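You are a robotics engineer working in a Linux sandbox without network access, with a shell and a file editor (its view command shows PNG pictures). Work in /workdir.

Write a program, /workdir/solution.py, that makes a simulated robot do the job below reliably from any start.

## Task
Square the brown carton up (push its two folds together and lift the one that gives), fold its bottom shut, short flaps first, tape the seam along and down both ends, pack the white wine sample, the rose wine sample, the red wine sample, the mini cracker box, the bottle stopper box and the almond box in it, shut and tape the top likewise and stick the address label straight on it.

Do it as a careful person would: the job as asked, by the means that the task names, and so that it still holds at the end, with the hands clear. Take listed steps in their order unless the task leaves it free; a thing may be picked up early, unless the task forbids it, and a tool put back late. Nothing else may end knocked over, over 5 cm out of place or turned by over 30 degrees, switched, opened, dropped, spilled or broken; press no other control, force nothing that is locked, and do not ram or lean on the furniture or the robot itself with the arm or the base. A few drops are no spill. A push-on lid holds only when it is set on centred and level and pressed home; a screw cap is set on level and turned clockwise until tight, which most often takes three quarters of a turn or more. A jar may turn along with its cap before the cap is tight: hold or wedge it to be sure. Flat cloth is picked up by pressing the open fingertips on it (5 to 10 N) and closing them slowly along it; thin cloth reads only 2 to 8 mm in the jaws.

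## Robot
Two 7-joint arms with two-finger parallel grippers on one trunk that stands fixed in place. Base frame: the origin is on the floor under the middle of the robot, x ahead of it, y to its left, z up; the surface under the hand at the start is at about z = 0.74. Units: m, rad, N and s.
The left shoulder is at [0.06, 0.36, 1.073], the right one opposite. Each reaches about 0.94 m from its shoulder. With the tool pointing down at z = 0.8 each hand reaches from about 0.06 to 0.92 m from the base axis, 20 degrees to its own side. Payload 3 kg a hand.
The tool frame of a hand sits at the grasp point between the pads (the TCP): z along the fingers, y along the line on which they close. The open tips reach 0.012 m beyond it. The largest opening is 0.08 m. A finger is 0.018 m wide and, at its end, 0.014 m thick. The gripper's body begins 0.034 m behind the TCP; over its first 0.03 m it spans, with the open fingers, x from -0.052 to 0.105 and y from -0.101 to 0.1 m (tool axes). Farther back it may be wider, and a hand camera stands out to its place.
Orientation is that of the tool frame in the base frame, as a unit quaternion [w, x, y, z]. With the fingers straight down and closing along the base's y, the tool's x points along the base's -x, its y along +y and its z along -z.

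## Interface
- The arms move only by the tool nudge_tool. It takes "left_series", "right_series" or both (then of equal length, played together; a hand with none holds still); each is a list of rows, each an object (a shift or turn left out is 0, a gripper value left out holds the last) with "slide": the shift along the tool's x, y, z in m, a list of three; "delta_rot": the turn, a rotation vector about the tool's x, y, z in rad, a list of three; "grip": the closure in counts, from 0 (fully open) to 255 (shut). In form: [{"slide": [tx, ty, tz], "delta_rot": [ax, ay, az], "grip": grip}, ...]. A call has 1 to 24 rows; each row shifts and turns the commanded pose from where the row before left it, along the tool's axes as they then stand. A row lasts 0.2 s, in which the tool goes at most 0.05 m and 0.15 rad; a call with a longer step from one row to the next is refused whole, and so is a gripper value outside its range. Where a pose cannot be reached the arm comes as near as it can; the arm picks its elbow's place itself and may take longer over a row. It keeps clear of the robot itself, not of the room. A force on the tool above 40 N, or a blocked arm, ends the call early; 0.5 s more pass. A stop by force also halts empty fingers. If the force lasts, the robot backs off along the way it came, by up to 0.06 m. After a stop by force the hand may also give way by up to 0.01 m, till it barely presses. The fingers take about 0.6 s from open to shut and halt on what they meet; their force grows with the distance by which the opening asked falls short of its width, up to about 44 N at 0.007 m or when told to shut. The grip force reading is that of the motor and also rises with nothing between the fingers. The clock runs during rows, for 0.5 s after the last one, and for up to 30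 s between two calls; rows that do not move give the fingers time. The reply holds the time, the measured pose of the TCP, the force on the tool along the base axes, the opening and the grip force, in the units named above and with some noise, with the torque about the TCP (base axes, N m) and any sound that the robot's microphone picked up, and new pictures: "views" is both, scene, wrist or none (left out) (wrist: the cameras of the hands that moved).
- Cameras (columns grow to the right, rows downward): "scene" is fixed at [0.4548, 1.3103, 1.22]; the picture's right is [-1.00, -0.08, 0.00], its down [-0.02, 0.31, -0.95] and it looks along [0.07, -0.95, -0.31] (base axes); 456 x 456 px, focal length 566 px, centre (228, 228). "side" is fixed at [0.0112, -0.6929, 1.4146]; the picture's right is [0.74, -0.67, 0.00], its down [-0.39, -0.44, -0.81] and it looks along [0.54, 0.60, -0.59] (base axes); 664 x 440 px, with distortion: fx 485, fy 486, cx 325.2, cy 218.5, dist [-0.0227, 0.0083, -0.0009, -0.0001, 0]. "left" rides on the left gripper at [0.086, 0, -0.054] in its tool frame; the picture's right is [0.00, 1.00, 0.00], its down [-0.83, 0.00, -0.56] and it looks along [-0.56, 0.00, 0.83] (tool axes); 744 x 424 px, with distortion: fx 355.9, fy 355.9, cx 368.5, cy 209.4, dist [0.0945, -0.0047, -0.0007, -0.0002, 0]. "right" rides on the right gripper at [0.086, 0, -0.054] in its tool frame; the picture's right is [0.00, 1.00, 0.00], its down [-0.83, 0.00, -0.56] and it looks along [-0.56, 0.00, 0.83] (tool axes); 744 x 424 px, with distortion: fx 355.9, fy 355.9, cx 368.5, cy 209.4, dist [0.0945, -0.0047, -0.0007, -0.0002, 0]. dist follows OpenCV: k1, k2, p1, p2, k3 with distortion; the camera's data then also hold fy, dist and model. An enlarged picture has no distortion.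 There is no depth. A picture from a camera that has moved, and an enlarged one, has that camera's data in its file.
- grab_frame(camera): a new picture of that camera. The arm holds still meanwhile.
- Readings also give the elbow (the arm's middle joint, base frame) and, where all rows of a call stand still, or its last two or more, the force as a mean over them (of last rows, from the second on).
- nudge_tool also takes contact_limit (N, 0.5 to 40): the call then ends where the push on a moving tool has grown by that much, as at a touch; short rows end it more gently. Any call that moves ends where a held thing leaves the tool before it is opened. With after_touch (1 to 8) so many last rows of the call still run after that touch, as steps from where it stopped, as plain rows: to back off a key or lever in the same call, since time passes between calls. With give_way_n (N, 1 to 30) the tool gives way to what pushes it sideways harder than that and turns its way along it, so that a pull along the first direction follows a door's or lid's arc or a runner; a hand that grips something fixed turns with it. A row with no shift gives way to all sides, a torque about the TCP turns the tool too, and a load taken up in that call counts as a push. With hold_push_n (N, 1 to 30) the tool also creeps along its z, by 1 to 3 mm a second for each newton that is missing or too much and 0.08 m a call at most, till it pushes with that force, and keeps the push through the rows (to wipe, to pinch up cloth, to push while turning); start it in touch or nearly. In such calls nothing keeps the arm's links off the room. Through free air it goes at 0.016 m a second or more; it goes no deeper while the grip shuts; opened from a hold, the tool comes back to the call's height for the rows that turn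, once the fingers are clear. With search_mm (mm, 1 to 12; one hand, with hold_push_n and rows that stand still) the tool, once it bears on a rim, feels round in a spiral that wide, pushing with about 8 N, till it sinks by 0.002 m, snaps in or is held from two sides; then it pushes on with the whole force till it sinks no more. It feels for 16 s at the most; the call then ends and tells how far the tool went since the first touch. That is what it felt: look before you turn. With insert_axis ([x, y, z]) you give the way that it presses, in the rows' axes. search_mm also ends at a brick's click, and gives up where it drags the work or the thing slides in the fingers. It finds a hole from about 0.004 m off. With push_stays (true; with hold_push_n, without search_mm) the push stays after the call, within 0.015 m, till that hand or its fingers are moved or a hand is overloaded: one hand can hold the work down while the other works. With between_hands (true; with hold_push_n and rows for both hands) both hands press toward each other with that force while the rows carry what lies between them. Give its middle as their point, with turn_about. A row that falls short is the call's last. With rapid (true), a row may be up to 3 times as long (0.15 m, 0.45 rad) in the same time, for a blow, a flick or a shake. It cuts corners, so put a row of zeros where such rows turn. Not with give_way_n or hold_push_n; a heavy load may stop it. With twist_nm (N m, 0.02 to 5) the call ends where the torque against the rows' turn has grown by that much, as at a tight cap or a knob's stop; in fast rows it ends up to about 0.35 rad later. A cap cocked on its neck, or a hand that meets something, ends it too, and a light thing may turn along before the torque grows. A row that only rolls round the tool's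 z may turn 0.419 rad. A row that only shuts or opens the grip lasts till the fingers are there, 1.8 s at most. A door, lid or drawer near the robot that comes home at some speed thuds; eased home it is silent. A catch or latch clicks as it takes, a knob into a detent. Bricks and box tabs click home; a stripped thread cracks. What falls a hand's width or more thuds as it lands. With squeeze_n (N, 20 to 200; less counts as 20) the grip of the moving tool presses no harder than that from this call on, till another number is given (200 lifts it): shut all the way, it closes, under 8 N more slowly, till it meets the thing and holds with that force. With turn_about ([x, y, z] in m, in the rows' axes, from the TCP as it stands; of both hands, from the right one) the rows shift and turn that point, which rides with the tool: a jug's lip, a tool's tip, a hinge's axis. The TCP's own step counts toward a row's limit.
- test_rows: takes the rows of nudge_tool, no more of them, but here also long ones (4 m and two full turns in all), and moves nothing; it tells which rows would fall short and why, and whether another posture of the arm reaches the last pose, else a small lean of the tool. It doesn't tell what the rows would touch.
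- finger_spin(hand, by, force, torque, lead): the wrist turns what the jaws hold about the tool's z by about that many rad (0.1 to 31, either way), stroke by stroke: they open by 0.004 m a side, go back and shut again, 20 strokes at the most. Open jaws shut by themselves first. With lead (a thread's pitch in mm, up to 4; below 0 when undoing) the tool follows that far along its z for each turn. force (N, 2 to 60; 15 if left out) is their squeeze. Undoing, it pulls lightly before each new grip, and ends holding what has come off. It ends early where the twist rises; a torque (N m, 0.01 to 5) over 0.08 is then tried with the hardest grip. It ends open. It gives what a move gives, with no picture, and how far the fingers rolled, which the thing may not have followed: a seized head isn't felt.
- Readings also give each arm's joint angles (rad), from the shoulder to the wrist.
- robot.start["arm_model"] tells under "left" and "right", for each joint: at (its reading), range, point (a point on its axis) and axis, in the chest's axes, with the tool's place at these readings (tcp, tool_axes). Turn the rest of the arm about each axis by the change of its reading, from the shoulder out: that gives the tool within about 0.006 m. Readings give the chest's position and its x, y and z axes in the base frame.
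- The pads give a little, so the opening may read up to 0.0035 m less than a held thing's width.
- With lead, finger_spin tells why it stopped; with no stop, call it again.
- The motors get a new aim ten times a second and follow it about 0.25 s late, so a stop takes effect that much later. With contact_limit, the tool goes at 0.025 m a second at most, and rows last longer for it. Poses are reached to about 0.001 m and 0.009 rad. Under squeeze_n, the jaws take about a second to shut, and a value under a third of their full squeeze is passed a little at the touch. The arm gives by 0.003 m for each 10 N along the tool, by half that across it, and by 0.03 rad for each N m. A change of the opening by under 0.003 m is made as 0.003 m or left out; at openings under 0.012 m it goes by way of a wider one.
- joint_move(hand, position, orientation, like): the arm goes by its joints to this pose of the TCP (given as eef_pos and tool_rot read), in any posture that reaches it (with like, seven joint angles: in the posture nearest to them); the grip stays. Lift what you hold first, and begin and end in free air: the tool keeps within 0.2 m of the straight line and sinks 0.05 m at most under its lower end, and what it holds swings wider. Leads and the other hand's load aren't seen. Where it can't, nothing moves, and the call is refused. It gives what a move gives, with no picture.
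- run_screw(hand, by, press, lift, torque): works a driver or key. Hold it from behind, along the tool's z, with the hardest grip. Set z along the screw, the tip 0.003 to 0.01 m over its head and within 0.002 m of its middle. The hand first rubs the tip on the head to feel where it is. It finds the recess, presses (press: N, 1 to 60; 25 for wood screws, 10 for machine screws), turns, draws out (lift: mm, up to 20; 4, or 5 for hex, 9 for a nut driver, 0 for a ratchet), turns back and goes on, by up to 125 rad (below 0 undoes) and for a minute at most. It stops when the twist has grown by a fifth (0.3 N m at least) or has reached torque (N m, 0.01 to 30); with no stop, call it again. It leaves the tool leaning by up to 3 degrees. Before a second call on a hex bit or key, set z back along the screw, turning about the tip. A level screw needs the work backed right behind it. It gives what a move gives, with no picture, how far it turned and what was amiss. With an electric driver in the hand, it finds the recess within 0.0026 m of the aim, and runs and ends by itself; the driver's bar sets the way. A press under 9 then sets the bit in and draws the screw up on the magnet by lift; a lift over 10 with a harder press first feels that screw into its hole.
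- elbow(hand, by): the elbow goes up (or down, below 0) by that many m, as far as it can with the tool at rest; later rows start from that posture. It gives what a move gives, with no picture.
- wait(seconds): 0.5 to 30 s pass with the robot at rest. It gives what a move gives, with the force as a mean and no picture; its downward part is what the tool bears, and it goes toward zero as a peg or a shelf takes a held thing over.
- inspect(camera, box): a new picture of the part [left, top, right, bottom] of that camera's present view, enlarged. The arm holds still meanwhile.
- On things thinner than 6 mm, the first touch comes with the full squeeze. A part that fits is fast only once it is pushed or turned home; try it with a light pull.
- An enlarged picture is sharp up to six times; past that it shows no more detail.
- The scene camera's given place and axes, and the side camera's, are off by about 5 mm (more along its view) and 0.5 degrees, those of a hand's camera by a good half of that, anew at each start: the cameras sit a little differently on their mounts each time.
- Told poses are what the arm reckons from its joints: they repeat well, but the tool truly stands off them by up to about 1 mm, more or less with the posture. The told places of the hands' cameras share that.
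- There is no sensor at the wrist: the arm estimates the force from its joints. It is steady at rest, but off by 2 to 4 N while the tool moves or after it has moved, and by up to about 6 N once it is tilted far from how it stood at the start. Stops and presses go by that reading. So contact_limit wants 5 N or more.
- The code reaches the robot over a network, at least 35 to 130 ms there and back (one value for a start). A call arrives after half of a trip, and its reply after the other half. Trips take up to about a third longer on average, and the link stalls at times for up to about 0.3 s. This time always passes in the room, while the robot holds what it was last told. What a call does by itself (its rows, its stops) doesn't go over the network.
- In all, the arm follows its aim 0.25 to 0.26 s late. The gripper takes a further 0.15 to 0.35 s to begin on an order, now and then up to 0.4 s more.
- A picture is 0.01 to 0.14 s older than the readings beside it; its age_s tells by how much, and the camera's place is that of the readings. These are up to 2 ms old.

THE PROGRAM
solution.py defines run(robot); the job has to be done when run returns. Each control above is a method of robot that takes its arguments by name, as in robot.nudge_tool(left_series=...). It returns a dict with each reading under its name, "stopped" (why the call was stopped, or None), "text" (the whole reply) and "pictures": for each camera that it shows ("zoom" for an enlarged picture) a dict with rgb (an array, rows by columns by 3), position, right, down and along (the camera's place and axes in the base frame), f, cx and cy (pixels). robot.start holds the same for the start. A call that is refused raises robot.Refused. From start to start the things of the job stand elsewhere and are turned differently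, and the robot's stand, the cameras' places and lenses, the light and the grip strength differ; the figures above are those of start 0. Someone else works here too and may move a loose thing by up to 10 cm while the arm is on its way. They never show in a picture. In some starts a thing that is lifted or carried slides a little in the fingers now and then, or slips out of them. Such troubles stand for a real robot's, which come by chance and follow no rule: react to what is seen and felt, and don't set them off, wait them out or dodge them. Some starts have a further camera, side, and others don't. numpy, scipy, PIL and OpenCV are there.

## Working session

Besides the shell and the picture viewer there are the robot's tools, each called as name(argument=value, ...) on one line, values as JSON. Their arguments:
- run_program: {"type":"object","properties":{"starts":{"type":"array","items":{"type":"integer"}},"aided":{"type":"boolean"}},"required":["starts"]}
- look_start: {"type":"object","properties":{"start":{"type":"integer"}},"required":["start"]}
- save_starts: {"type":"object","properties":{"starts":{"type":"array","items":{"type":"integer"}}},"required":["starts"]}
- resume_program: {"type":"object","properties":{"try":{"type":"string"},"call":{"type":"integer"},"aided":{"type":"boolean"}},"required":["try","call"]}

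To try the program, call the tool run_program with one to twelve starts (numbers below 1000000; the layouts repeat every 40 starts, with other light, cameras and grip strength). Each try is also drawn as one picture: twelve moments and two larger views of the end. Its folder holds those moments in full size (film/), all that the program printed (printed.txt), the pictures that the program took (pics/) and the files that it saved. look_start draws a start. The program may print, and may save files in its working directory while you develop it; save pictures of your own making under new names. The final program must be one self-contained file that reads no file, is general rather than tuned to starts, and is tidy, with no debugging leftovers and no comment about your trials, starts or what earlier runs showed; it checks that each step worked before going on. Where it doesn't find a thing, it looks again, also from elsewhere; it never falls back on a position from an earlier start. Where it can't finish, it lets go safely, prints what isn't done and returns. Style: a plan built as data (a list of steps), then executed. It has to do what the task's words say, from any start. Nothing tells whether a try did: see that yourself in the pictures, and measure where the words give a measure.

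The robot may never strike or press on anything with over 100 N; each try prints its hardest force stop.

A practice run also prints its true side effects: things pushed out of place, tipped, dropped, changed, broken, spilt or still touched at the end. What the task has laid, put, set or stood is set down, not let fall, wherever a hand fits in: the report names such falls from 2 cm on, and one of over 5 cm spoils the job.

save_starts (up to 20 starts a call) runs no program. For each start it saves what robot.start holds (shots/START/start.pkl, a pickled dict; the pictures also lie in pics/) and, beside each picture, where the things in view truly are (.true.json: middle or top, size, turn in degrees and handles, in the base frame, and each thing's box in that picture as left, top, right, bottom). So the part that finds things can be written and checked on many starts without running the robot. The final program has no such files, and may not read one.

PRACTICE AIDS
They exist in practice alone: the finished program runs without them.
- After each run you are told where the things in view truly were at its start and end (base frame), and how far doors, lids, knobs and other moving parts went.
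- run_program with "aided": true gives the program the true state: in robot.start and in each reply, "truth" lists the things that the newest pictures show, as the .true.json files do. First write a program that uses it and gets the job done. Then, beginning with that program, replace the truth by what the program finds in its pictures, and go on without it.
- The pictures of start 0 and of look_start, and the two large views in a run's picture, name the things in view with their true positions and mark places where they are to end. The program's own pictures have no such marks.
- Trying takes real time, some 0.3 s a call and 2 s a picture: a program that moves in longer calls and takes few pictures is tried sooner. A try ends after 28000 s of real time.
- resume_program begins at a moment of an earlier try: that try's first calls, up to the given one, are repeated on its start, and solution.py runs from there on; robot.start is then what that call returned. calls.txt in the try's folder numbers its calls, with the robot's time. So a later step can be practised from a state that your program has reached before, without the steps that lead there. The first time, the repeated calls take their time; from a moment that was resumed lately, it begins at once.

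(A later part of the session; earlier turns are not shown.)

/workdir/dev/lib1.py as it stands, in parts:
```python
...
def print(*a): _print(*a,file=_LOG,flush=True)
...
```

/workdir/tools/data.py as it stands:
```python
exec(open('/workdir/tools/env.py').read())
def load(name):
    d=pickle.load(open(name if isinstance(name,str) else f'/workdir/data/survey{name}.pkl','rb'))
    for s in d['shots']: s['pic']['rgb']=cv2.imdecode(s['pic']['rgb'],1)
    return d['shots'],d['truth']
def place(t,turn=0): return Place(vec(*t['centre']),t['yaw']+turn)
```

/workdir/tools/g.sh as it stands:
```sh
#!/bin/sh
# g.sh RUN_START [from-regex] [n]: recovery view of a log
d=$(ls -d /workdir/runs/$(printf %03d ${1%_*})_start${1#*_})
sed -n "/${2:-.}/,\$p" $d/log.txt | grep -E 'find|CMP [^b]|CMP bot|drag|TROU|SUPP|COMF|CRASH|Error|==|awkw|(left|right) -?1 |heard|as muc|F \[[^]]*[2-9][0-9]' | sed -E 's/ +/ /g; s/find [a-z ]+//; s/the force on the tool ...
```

```bash
cd /workdir && sh tools/g.sh 74_12 . 50
```

```text
.78/.88 .43/.18  CMP rose [0.576 0.192] 13 err [ 0 -1] -0.6 
 awkward ['rose', 'almond']
 rose left 1 0.018 -45 27 0.011
.55/.00 .59/.33  CMP rose [0.579 0.191] 13 err [ 3 -2] -0.5 
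.76/.00 .61/.70  CMP rose [0.765 0.273] -1 err [ 2 -3] 0.1 
 awkward ['almond']
 almond left -1 0 0 0 0.011
.66/.96 .55/.42 .59/.54  CMP almond [0.58 0.255] 17 err [-2 0] -0.4 
 236.8 l [0.565 0.375 0.767] e [0 0 3] 0.00 F [0 1 0] w0.041 T
.65/.00 .59/.58 .56/.69  CMP almond [0.565 0.376] 45 err [-1 -1] 0.3 
 awkward []
== EDGE 58
 tape gun right -1 0 0 0 0.014
.59/.00 .31/.24 .40/.47 .37/.39  CMP tape gun [ 0.62 -0.335] 349 err [1 1] -0.1 
 270.4 r [ 0.581 -0.346 0.877] e [0 0 9] 0.01 F [-1 0 -4] w0.022 T
.23/.13 .38/.23 .48/.68 .47/.62  CMP tape gun [ 0.591 -0.35 ] 19 err [-8 29] 1.2 tilt 90 shape2
 drag tape gun right [ 0.5262 -0.4035 0.7755] [ 0.6206 -0.3706 0.7755] [-0. -0. -1.]
.26/.15 .38/.26 .52/.69 .51/.64  CMP tape gun [ 0.686 -0.319] 19 err [-8 28] 1.2 tilt 90 shape2
 drag tape gun right [ 0.6217 -0.3726 0.7755] [ 0.5273 -0.4055 0.7755] [-0. -0. -1.]
.24/.12 .38/.22 .50/.64 .49/.60  CMP tape gun [ 0.603 -0.349] 19 err [-7 27] 0.5 tilt 90 shape2
 drag tape gun right [ 0.5372 -0.4018 0.7755] [ 0.6321 -0.3701 0.7755] [-0. -0. -1.]
.26/.17 .38/.27 .53/.73 .51/.67  CMP tape gun [ 0.697 -0.318] 19 err [-8 27] 0.9 tilt 90 shape2
 drag tape gun right [ 0.6319 -0.3706 0.7755] [ 0.5374 -0.4031 0.7755] [-0. -0. -1.]
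.25/.12 .37/.23 .49/.66 .48/.62  CMP tape gun [ 0.604 -0.35 ] 19 err [-9 27] 0.7 tilt 90 shape2
 drag tape gun right [ 0.5393 -0.4024 0.7755] [ 0.634 -0.3704 0.7755] [-0. -0. -1.]
.26/.16 .38/.27 .53/.71 .52/.67  CMP tape gun [ 0.699 -0.319] 19 err [-8 26] 0.6 tilt 90 shape2
 drag tape gun right [ 0.6338 -0.3714 0.7755] [ 0.5391 -0.4033 0.7755] [-0. -0. -1.]
.24/.12 .37/.27 .49/.61 .49/.57  CMP tape gun [ 0.612 -0.348] 19 err [-8 27] 0.7 tilt 90 shape2
 drag tape gun right [ 0.5464 -0.4005 0.7755] [ 0.6411 -0.3684 0.7755] [-0. -0. -1.]
.26/.13 .38/.27 .52/.74 .50/.66  CMP tape gun [ 0.708 -0.316] 19 err [-8 28] 0.8 tilt 90 shape2
 drag tape gun right [ 0.6433 -0.3689 0.7755] [ 0.5486 -0.4012 0.7755] [-0. -0. -1.]
.24/.12 .37/.30 .49/.69 .48/.60  CMP tape gun [ 0.615 -0.348] 19 err [-9 27] 0.5 tilt 90 shape2
 drag tape gun right [ 0.5502 -0.4002 0.7755] [ 0.645 -0.3685 0.7755] [-0. -0. -1.]
TROUBLE stopped in row 13 (right hand):  passed its limit at 40 N (the readings are from after th @put_gun_away:1665 drag_thing:1262 move:318 follow:2
 drag tape gun right [ 0.5502 -0.4002 0.7755] [ 0.645 -0.3685 0.7755] [-0. -0. -1.]
.27/.16 .38/.26 .53/.74 .52/.65  CMP tape gun [ 0.712 -0.317] 18 err [-8 27] 0.5 tilt 90 shape2
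 drag tape gun right [ 0.6464 -0.3694 0.7755] [ 0.5516 -0.4011 0.7755] [-0. -0. -1.]
.25/.12 .37/.28 .50/.67 .48/.60  CMP tape gun [ 0.621 -0.348] 18 err [-8 27] 0.1 tilt 90 shape2
 drag tape gun right [ 0.5549 -0.4005 0.7755] [ 0.65 -0.3694 0.7755] [-0. -0. -1.]
.26/.16 .38/.27 .53/.74 .52/.67  CMP tape gun [ 0.718 -0.318] 18 err [-8 28] 0.4 tilt 90 shape2
 drag tape gun right [ 0.6527 -0.3708 0.7755] [ 0.5578 -0.4025 0.7755] [-0. -0. -1.]
.24/.11 .37/.23 .51/.64 .49/.59  CMP tape gun [ 0.634 -0.347] 18 err [-8 27] -0.2 tilt 90 shape2
 drag tape gun right [ 0.5679 -0.3988 0.7755] [ 0.6631 -0.3682 0.7755] [-0. -0. -1.]
TROUBLE stopped in row 13 (right hand):  passed its limit at 40 N (the readings are from after th @put_gun_away:1665 drag_thing:1262 move:318 follow:2
 drag tape gun right [ 0.5679 -0.3988 0.7755] [ 0.6631 -0.3682 0.7755] [-0. -0. -1.]
.27/.12 .38/.27 .54/.74 .52/.67  CMP tape gun [ 0.73 -0.317] 18 err [-8 27] 0.2 tilt 90 shape2
 drag tape gun right [ 0.6647 -0.3689 0.7755] [ 0.5697 -0.4001 0.7755] [-0. -0. -1.]
.25/.11 .38/.24 .51/.63 .50/.61  CMP tape gun [ 0.637 -0.348] 18 err [-8 27] 0.7 tilt 90 shape2
 drag tape gun right [ 0.5707 -0.3997 0.7755] [ 0.666 -0.3693 0.7755] [-0. -0. -1.]
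.26/.16 .38/.27 .54/.72 .53/.69  CMP tape gun [ 0.732 -0.317] 19 err [-8 27] 0.7 tilt 90 shape2
```

```bash
cd /workdir && sed -n 1262p runs/074_start12/solution.py; grep -B5 -m1 TROUBLE runs/074_start12/log.txt | sed -E 's/ +/ /g' | cut -c1-120; sh tools/g.sh 74_12 'EDGE -62' 14; cat > /tmp/b.py <<'E'
exec(open('/workdir/tools/vis.py').read())
import glob
last=None
for f in sorted(glob.glob('/workdir/runs/074_start12/view*')):
    s=pickle.load(open(f,'rb')); t=s['truth']['address label']
    if t['centre']!=last: print(f[-22:],s['reading']['clock'],t['centre'],t['yaw']); last=t['centre']
E
python3 /tmp/b.py
```

```text
        if rig.move(hand, (at_height(first[0], TABLE + 0.03), first[1]), pace=0.002, touch=6):
 drag tape gun right [ 0.5502 -0.4002 0.7755] [ 0.645 -0.3685 0.7755] [-0. -0. -1.]
.612.9 r [ 0.719 -0.323 1.13 ] e [0 0 0] 0.00 F [ 0 -1 1] w0.000 
 617.2 r [ 0.55 -0.4 1.06] jm [-0.13 -0.15 0.04 2.28 0.01 1.02 -0.41] 
.620.5 r [ 0.55 -0.4 0.806] e [0 0 0] 0.00 F [1 1 0] w0.000 
 623.5 r [ 0.55 -0.4 0.784] e [ 0 0 14] 0.00 F [ 1 -1 1] w0.003 row 13 (right hand): the force on the tool passed its li
TROUBLE stopped in row 13 (right hand): the force on the tool passed its limit at 40 N (the readings are from after th @
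== EDGE -62
 tape gun right -1 0 0 0 0.014
.26/.46 .33/.22 .60/.64 .62/.79 .25/.16 .40/.29 .56/.70 .56/.69  CMP tape gun [ 0.724 -0.287] 14 err [-6 28] 0.1 tilt 90 shape2
 tape gun right -1 0 0 0 0.014
.26/.48 .35/.23 .61/.60 .61/.76 .25/.18 .41/.29 .56/.70 .56/.70  CMP tape gun [ 0.724 -0.289] 15 err [-6 27] 0.5 tilt 90 shape2
 tape gun right -1 0 0 0 0.014
.26/.47 .35/.24 .62/.59 .62/.72 .26/.16 .41/.29 .55/.73 .55/.68  CMP tape gun [ 0.724 -0.289] 15 err [-7 28] 0.9 tilt 90 shape2
 tape gun right -1 0 0 0 0.014
.26/.47 .34/.28 .63/.57 .61/.75 .25/.14 .40/.29 .55/.71 .55/.67  CMP tape gun [ 0.725 -0.29 ] 15 err [-7 28] 0.0 tilt 90 shape2
 tape gun right -1 0 0 0 0.014
.25/.49 .35/.25 .61/.59 .62/.74 .25/.18 .40/.29 .54/.71 .54/.68  CMP tape gun [ 0.726 -0.291] 15 err [-7 27] 0.5 tilt 90 shape2
CRASH Traceback (most recent call last):
start12/view001__l.pkl 164.8 [0.599, -0.545, 0.815] -54.0
start12/view013__r.pkl 287.8 [0.61, -0.584, 0.815] -36.0
```

```bash
cd /workdir; wc -l src/*.py; ls tools dev
```

```text
   121 src/a_geometry.py
    85 src/b_arm.py
   153 src/c_rig.py
   242 src/d_things.py
   182 src/e_views.py
   280 src/f_eyes.py
   204 src/g_carry.py
   183 src/h_square.py
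   102 src/i_flaps.py
   227 src/j_tape.py
   147 src/k_pack.py
   113 src/l_label.py
   124 src/m_layout.py
   112 src/x_plan.py
    10 src/y_run.py
   116 src/z_dev.py
  2401 total
dev:
common.py
e1.py
e10.py
e11.py
e12.py
e13.py
e14.py
e15.py
e16.py
e17.py
e18.py
e19.py
e2.py
e20.py
e3.py
e4.py
e5.py
e6.py
e7.py
e8.py
e9.py
f_eyes_truth.py
lib0.py
lib1.py
src_ctx10
src_ctx6
src_ctx7
src_ctx8
x1.py
x2.py
x_card.py
x_crack.py
x_drop.py
x_edge.py
x_slip.py
x_survey.py
x_tilt.py
x_wrist.py

tools:
all.sh
build.py
data.py
env.py
g.sh
k1.py
kin.py
l.sh
last.sh
lay.py
lg.sh
ortho.py
p3.py
sheet.py
sub.py
sum.sh
summ.py
tri.py
v5.py
vis.py
```

```bash
cd /workdir; cat src/j_tape.py
```

```text
# ---------------------------------------------------------------- taping
# The right hand holds the gun upright from the side and draws it from the far end toward the robot.

WALL, DOWN = CORNER + ROLLER_RADIUS, 0.046
NOSE = IN_HAND @ (ROLLER - GRIP)
LEAVING = (-WALL - 0.025, -DOWN, 38), (-WALL - 0.035, -0.035, 35, 0.15)
GUN_BALLS = np.array([(*IN_HAND @ (vec(x, y, 0.029) - GRIP), radius) for x, y, radius in
                      ((0.036, 0.009, 0.058), (0.125, -0.036, 0.036), (-0.14, -0.018, 0.02))])


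def roller_pose(box, along, up, lean, aside=0.0):
    """The hand's pose with the roller's middle at a place of the box, the handle leaning toward the robot."""
    rotation = aimed(box.across, UP * cos(lean) - box.along * sin(lean))
    return box.at(along, -aside, up) - rotation @ NOSE, rotation


def ready_pose(box):
    """The gun upright beside the box, its roller low over the table."""
    return roller_pose(box, 0, TABLE + 0.08 - box.middle[2], 20, 0.16)


def coming_way(box):
    """The gun's way, low over the table, from beside the box to behind its far end."""
    low = min(-0.035, TABLE + 0.1 - box.middle[2])
    return [ready_pose(box), *(roller_pose(box, WALL + 0.025, low, 0, aside) for aside in (0.15, 0.015))]


def taping_stage(box):
    stops = (WALL, -DOWN, -5), (WALL, 0.002, -5), (0.03, 0.01, 8), (-CORNER, 0.01, 48), (-WALL, -DOWN, 55), *LEAVING
    way = coming_way(box) + [roller_pose(box, *stop) for stop in stops]
    return Stage([(RIGHT, 0.022, way + way[:1])], [carried(GUN_BALLS, *way[1:])])


def gun_fits(job, gun, gap):
    """Whether the gun has room to lie at a place. Its handle may overhang the table."""
    body = gun.outer(grid((-0.04, 0.15), (-0.06, 0.06), 0))
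    return covered(body, job.eyes.places["table"], -gap).all() and room(place_balls(gun), job.eyes.others(GUN)) > gap


def let_gun_lie(job, place):
    rig, hand = job.rig, job.held[1].hand
    job.eyes.places[GUN], job.held = place, None
    rig.grip({hand: OPEN})
    rig.shift(hand, -0.06 * rig.aim[hand][1][:, 2], pace=0.005)
    job.eyes.locate(GUN)


def topple_gun(job):
    """Takes a gun that stands on its edge by the handle, and tips it onto its underside. Tells whether there was room."""
    rig, gun, others = job.rig, job.eyes.places[GUN], job.eyes.others(GUN)
    side = 1 if gun.shape is GUN_ON_ROLLER else -1
    flat = Place(gun.at(0, 0.06 * side), gun.yaw, FLAT_GUN)

    def tipping(pose):
        turns = [turn(gun.along, -side * angle) for angle in range(0, 46, 9)]
        return [(gun.middle + 0.004 * UP + rotation @ (pose[0] - gun.middle), rotation @ pose[1]) for rotation in turns]

    holds = (hold for hold in GUN_HOLDS if not hold.roll for way in [tipping(hold.pose(gun))]
             for balls in [hand_balls(OPEN, *way)] if (balls[:, 2] - balls[:, 3]).min() > TABLE
             and room(balls, others) > 0.005 and rig.comfort(hold.hand, way) > 0.1)
    hold = gun_fits(job, flat, 0.005) and first_hold(job, GUN, holds)
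    if hold and take(job, GUN, [hold], tipping(hold.pose(gun))[-1]):
        rig.move(hold.hand, *tipping(rig.aim[hold.hand]), swing=0.05, pressing=True)
        let_gun_lie(job, flat)
    return bool(hold)


def turning_way(gun, hold, flat):
    """The way that lifts an upturned gun till it hangs, swings its nose the other way and lays it on its underside."""
    def arc(foot, toward, angle):
        return foot + 0.2 * (1 - cos(angle)) * toward + (TABLE + 0.31 - foot[2]) * sin(angle) * UP

    p, rotation = hold.pose(gun)
    last = flat.outer(gun.shape.grip * (1, -1, 1)) + 0.003 * UP, aimed(-UP, -hold.end * flat.along)
    first_top, last_top = arc(p, gun.along, 90), arc(last[0], flat.along, 90)
    spinning = [(first_top + (last_top - first_top) * i / 3, pose[1]) for i, pose in enumerate(hold.onward(gun, last))]
    return ([(arc(p, gun.along, angle), rotation) for angle in range(0, 90, 15)] + spinning
            + [(arc(last[0], flat.along, angle), turn(flat.across, -0.42 * angle) @ last[1]) for angle in range(90, -1, -10)])


def turn_gun(job):
    """Turns an upturned gun over by the handle's end, which pivots between the pads. Tells whether there was room."""
    rig, gun, others = job.rig, job.eyes.places[GUN], job.eyes.others(GUN)
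    flats = [Place(gun.at(0, 0.036), gun.yaw, FLAT_GUN), Place(gun.middle, gun.yaw + 180, FLAT_GUN)]
    for flat, hand, end in product(sorted(flats, key=lambda flat: abs(wrap(flat.yaw))), (RIGHT, LEFT), (1, -1)):
        hold = Hold(hand, end, 0)
        way = turning_way(gun, hold, flat)
        if (gun_fits(job, flat, 0.005) and room(hand_balls(0.05, *way), others) > 0.005 and abs(hold.twist(way[-1])) < 150
                and hold.suits(rig, gun, others) and rig.comfort(hand, way) > 0.1):
            if take(job, GUN, [hold], way[-1]):
                rig.move(hand, *way[1:], pace=0.012, swing=0.1, pressing=True)
                let_gun_lie(job, flat)
            return True
    return False


def gun_suits(job, gun, *more):
    """Whether the right hand can take the gun from a place to the box, among the things on the table and some more."""
    return GUN_HOLD.suits(job.rig, gun, [*job.eyes.others(GUN), *more], ready_pose(job.spot))


def put_gun_away(job, coming):
    """Sees to it that the gun lies flat where it is easy to take, and out of the way of a coming stage."""
    busy = busy_room(coming(job))
    for _ in range(9):
        gun = job.eyes.places[GUN]
        if gun.shape is FLAT_GUN and room(busy, [gun]) > 0.002 and gun_suits(job, gun, job.spot):
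            return
        remedies = {FLAT_GUN: lambda job: move_thing(job, GUN, busy), UPTURNED_GUN: turn_gun,
                    GUN_ON_ROLLER: topple_gun, GUN_ON_ROLL: topple_gun}
        if not ((gun.shape in remedies and remedies[gun.shape](job)) or drag_thing(job, GUN)):
            break
    raise Trouble("the tape gun cannot be got at")


def press_flaps_shut(rig, box):
    shut = box.at(-0.02, 0, TIP - 0.004), aimed(-UP, -box.along)
    rig.grip({LEFT: OPEN})
    rig.swing(LEFT, moved(shut, 0.13 * UP + 0.12 * box.across), moved(shut, 0.1 * UP), shut)
    rig.move(LEFT, moved(shut, 0.1 * UP), moved(shut, 0.05 * UP))
    rig.move(LEFT, shut, pace=0.005, pressing=True)


def steady_box(rig, box):
    """Takes the left hand off the seam, and has it hold the box by its left flap."""
    rotation = leaning(box.across, 40, box.across)
    steady = box.at(-0.02, 0.055, 0.003) - TIP * rotation[:, 2], rotation
    rig.shift(LEFT, 0.04 * UP, pace=0.01)
    rig.shift(LEFT, 0.03 * UP + 0.05 * box.across - 0.03 * box.along)
    rig.move(LEFT, moved(steady, 0.04 * UP + 0.02 * box.across - 0.03 * box.along), moved(steady, 0.015 * UP))
    rig.move(LEFT, steady, pace=0.002, pressing=True)


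def gun_shift(job):
    """How far the gun has slid and tipped in the hand, beyond what may be an error of the picture."""
    change = job.eyes.handle() - job.gripped
    slid, tipped = change - np.clip(change, (-0.002, -1.5), (0.002, 1.5))
    job.held = GUN, replace(GUN_HOLD, offset=-0.045 * (slid < -0.009))  # farther than this the camera cannot follow it
    return slid, tipped


def roller_lag(rig, width):
    """How far the roller is held off from its aim: the arm gives, and the handle prises the fingers wider apart."""
    now, sent = (p + rotation @ NOSE for p, rotation in (rig.pose(RIGHT), rig.aim[RIGHT]))
    return math.dist(now, sent) + 8 * max(0, rig.width(RIGHT) - width - 0.0003)


def roll_tape(job, slid, tipped):
    """Rolls the tape up the far end, along the seam and down the near end, and cuts it there."""
    rig, box, width = job.rig, replace(job.box), job.rig.width(RIGHT)

    def at(along, up, lean):
        p, rotation = roller_pose(box, along, up, lean)
        return p - slid * rotation[:, 0], rotation @ turn(ACROSS, -tipped)

    def round_corner(stops, outward):
        """Eases off while the roller is caught, and takes the box to reach that much farther."""
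        rig.move(RIGHT, *(at(*stop) for stop in stops), pace=0.004, pressing=True)
        for _ in range(5):
            log('    lag %.1f' % (1000 * roller_lag(rig, width)))  # dev
            if roller_lag(rig, width) < 0.009:
                return
            box.middle = box.middle + outward
            rig.move(RIGHT, at(*stops[-1]), pressing=True)

    rig.move(RIGHT, *(at(WALL + gap, -DOWN, -5) for gap in (0.018, 0.01, 0.004, 0, -0.004, -0.007)), pace=0.028, pressing=True)
    round_corner([(WALL - 0.0045, -0.04, -5), (WALL - 0.0045, -0.01, -5),
                  *((CORNER + 0.008 * cos(a), 0.002 + 0.01 * sin(a), min(7, a / 5)) for a in range(0, 91, 15)),
                  (0.108, 0.011, 4)], 0.0015 * UP)
    rig.move(RIGHT, at(0.095, 0.0105, 0), pace=0.004, pressing=True)
    steady_box(rig, job.box)
    slid, _ = gun_shift(job)
    rig.move(RIGHT, *(at(s, 0.01, np.interp(s, [-CORNER, 0.03, 0.095], [48, 8, 0])) for s in span(0.095, -CORNER, 0.01)),
             pace=0.02, pressing=True)
    slid, _ = gun_shift(job)
    round_corner([*((-CORNER - 0.013 * sin(a), 0.002 + 0.009 * cos(a), 48 + a / 13) for a in span(0, 90, 15)),
                  (-WALL + 0.003, -0.014, 55)], -0.003 * box.along)
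    rig.move(RIGHT, at(-WALL + 0.004, -DOWN, 55), pace=0.004, pressing=True)
    for first, last in ((55, 37), (37, 31)):
        rig.move(RIGHT, *(at(-WALL + 0.002, -DOWN, lean) for lean in span(first, last, 2)), pace=0.008, pressing=True)
        if "snap" in rig.reading["text"]:
            break
    rig.move(RIGHT, at(-WALL - 0.008, -DOWN, 37), *(roller_pose(box, *stop) for stop in LEAVING),
             *low_way(job, [roller_pose(box, *LEAVING[1]), ready_pose(job.box)])[::2], pace=0.028)


def draw_tape(job):
    """Takes the gun to the box and uses it, unless it has slid in the hand. It ends upright beside the box."""
    rig, eyes, box = job.rig, job.eyes, job.box
    if not take(job, GUN, [GUN_HOLD], ready_pose(box)):
        raise Trouble("the tape gun does not lie ready")
    end, tipped = eyes.handle()
    job.gripped = end if abs(end + 0.016) < 0.005 else -0.016, np.clip(tipped, -3, 3)
    press_flaps_shut(rig, box)
    carry(job, *GUN_HOLD.onward(eyes.places[GUN], ready_pose(box)))
    way = [rig.aim[RIGHT], *coming_way(box)[1:]]
    rig.call("elbow", hand=RIGHT, by=1.29 - rig.reading["right_elbow"][2])  # under a lower elbow the wrist flips
    rig.move(RIGHT, *way, pace=0.028)
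    slid, tipped = gun_shift(job)
    if abs(slid) < 0.004 and abs(tipped) < 6:
        roll_tape(job, slid, tipped)
    else:
        print("The tape gun has slid in the hand, and is taken anew.")
        log('    SLID')  # dev
        rig.move(RIGHT, *(moved(pose, 0.02 * UP) for pose in way[::-1]), pace=0.028)
    gun_shift(job)


def is_taped(job):
    return min(job.eyes.box(HANDS, CREASED, SHUT)[1::2]) > 75 and job.eyes.tape()


def tape_seam(job, coming):
    """Tapes the box's upper seam, once more if the tape has a gap, and lays the gun clear of a coming stage."""
    for _ in range(4):
        if is_taped(job):
            tape_pictures(job.box)  # dev
            return
        put_gun_away(job, lambda job: taping_stage(job.box))
        centre_box(job)
        draw_tape(job)
        put_at(job, gun_parking(job, busy_room(coming(job))) or job.eyes.places[GUN])
        job.rig.shift(LEFT, 0.02 * UP + 0.01 * job.box.across, 0.12 * UP + 0.15 * job.box.across)
        job.rig.move(LEFT, watch_pose(LEFT, job.box))
    raise Trouble("the seam is not taped")
```

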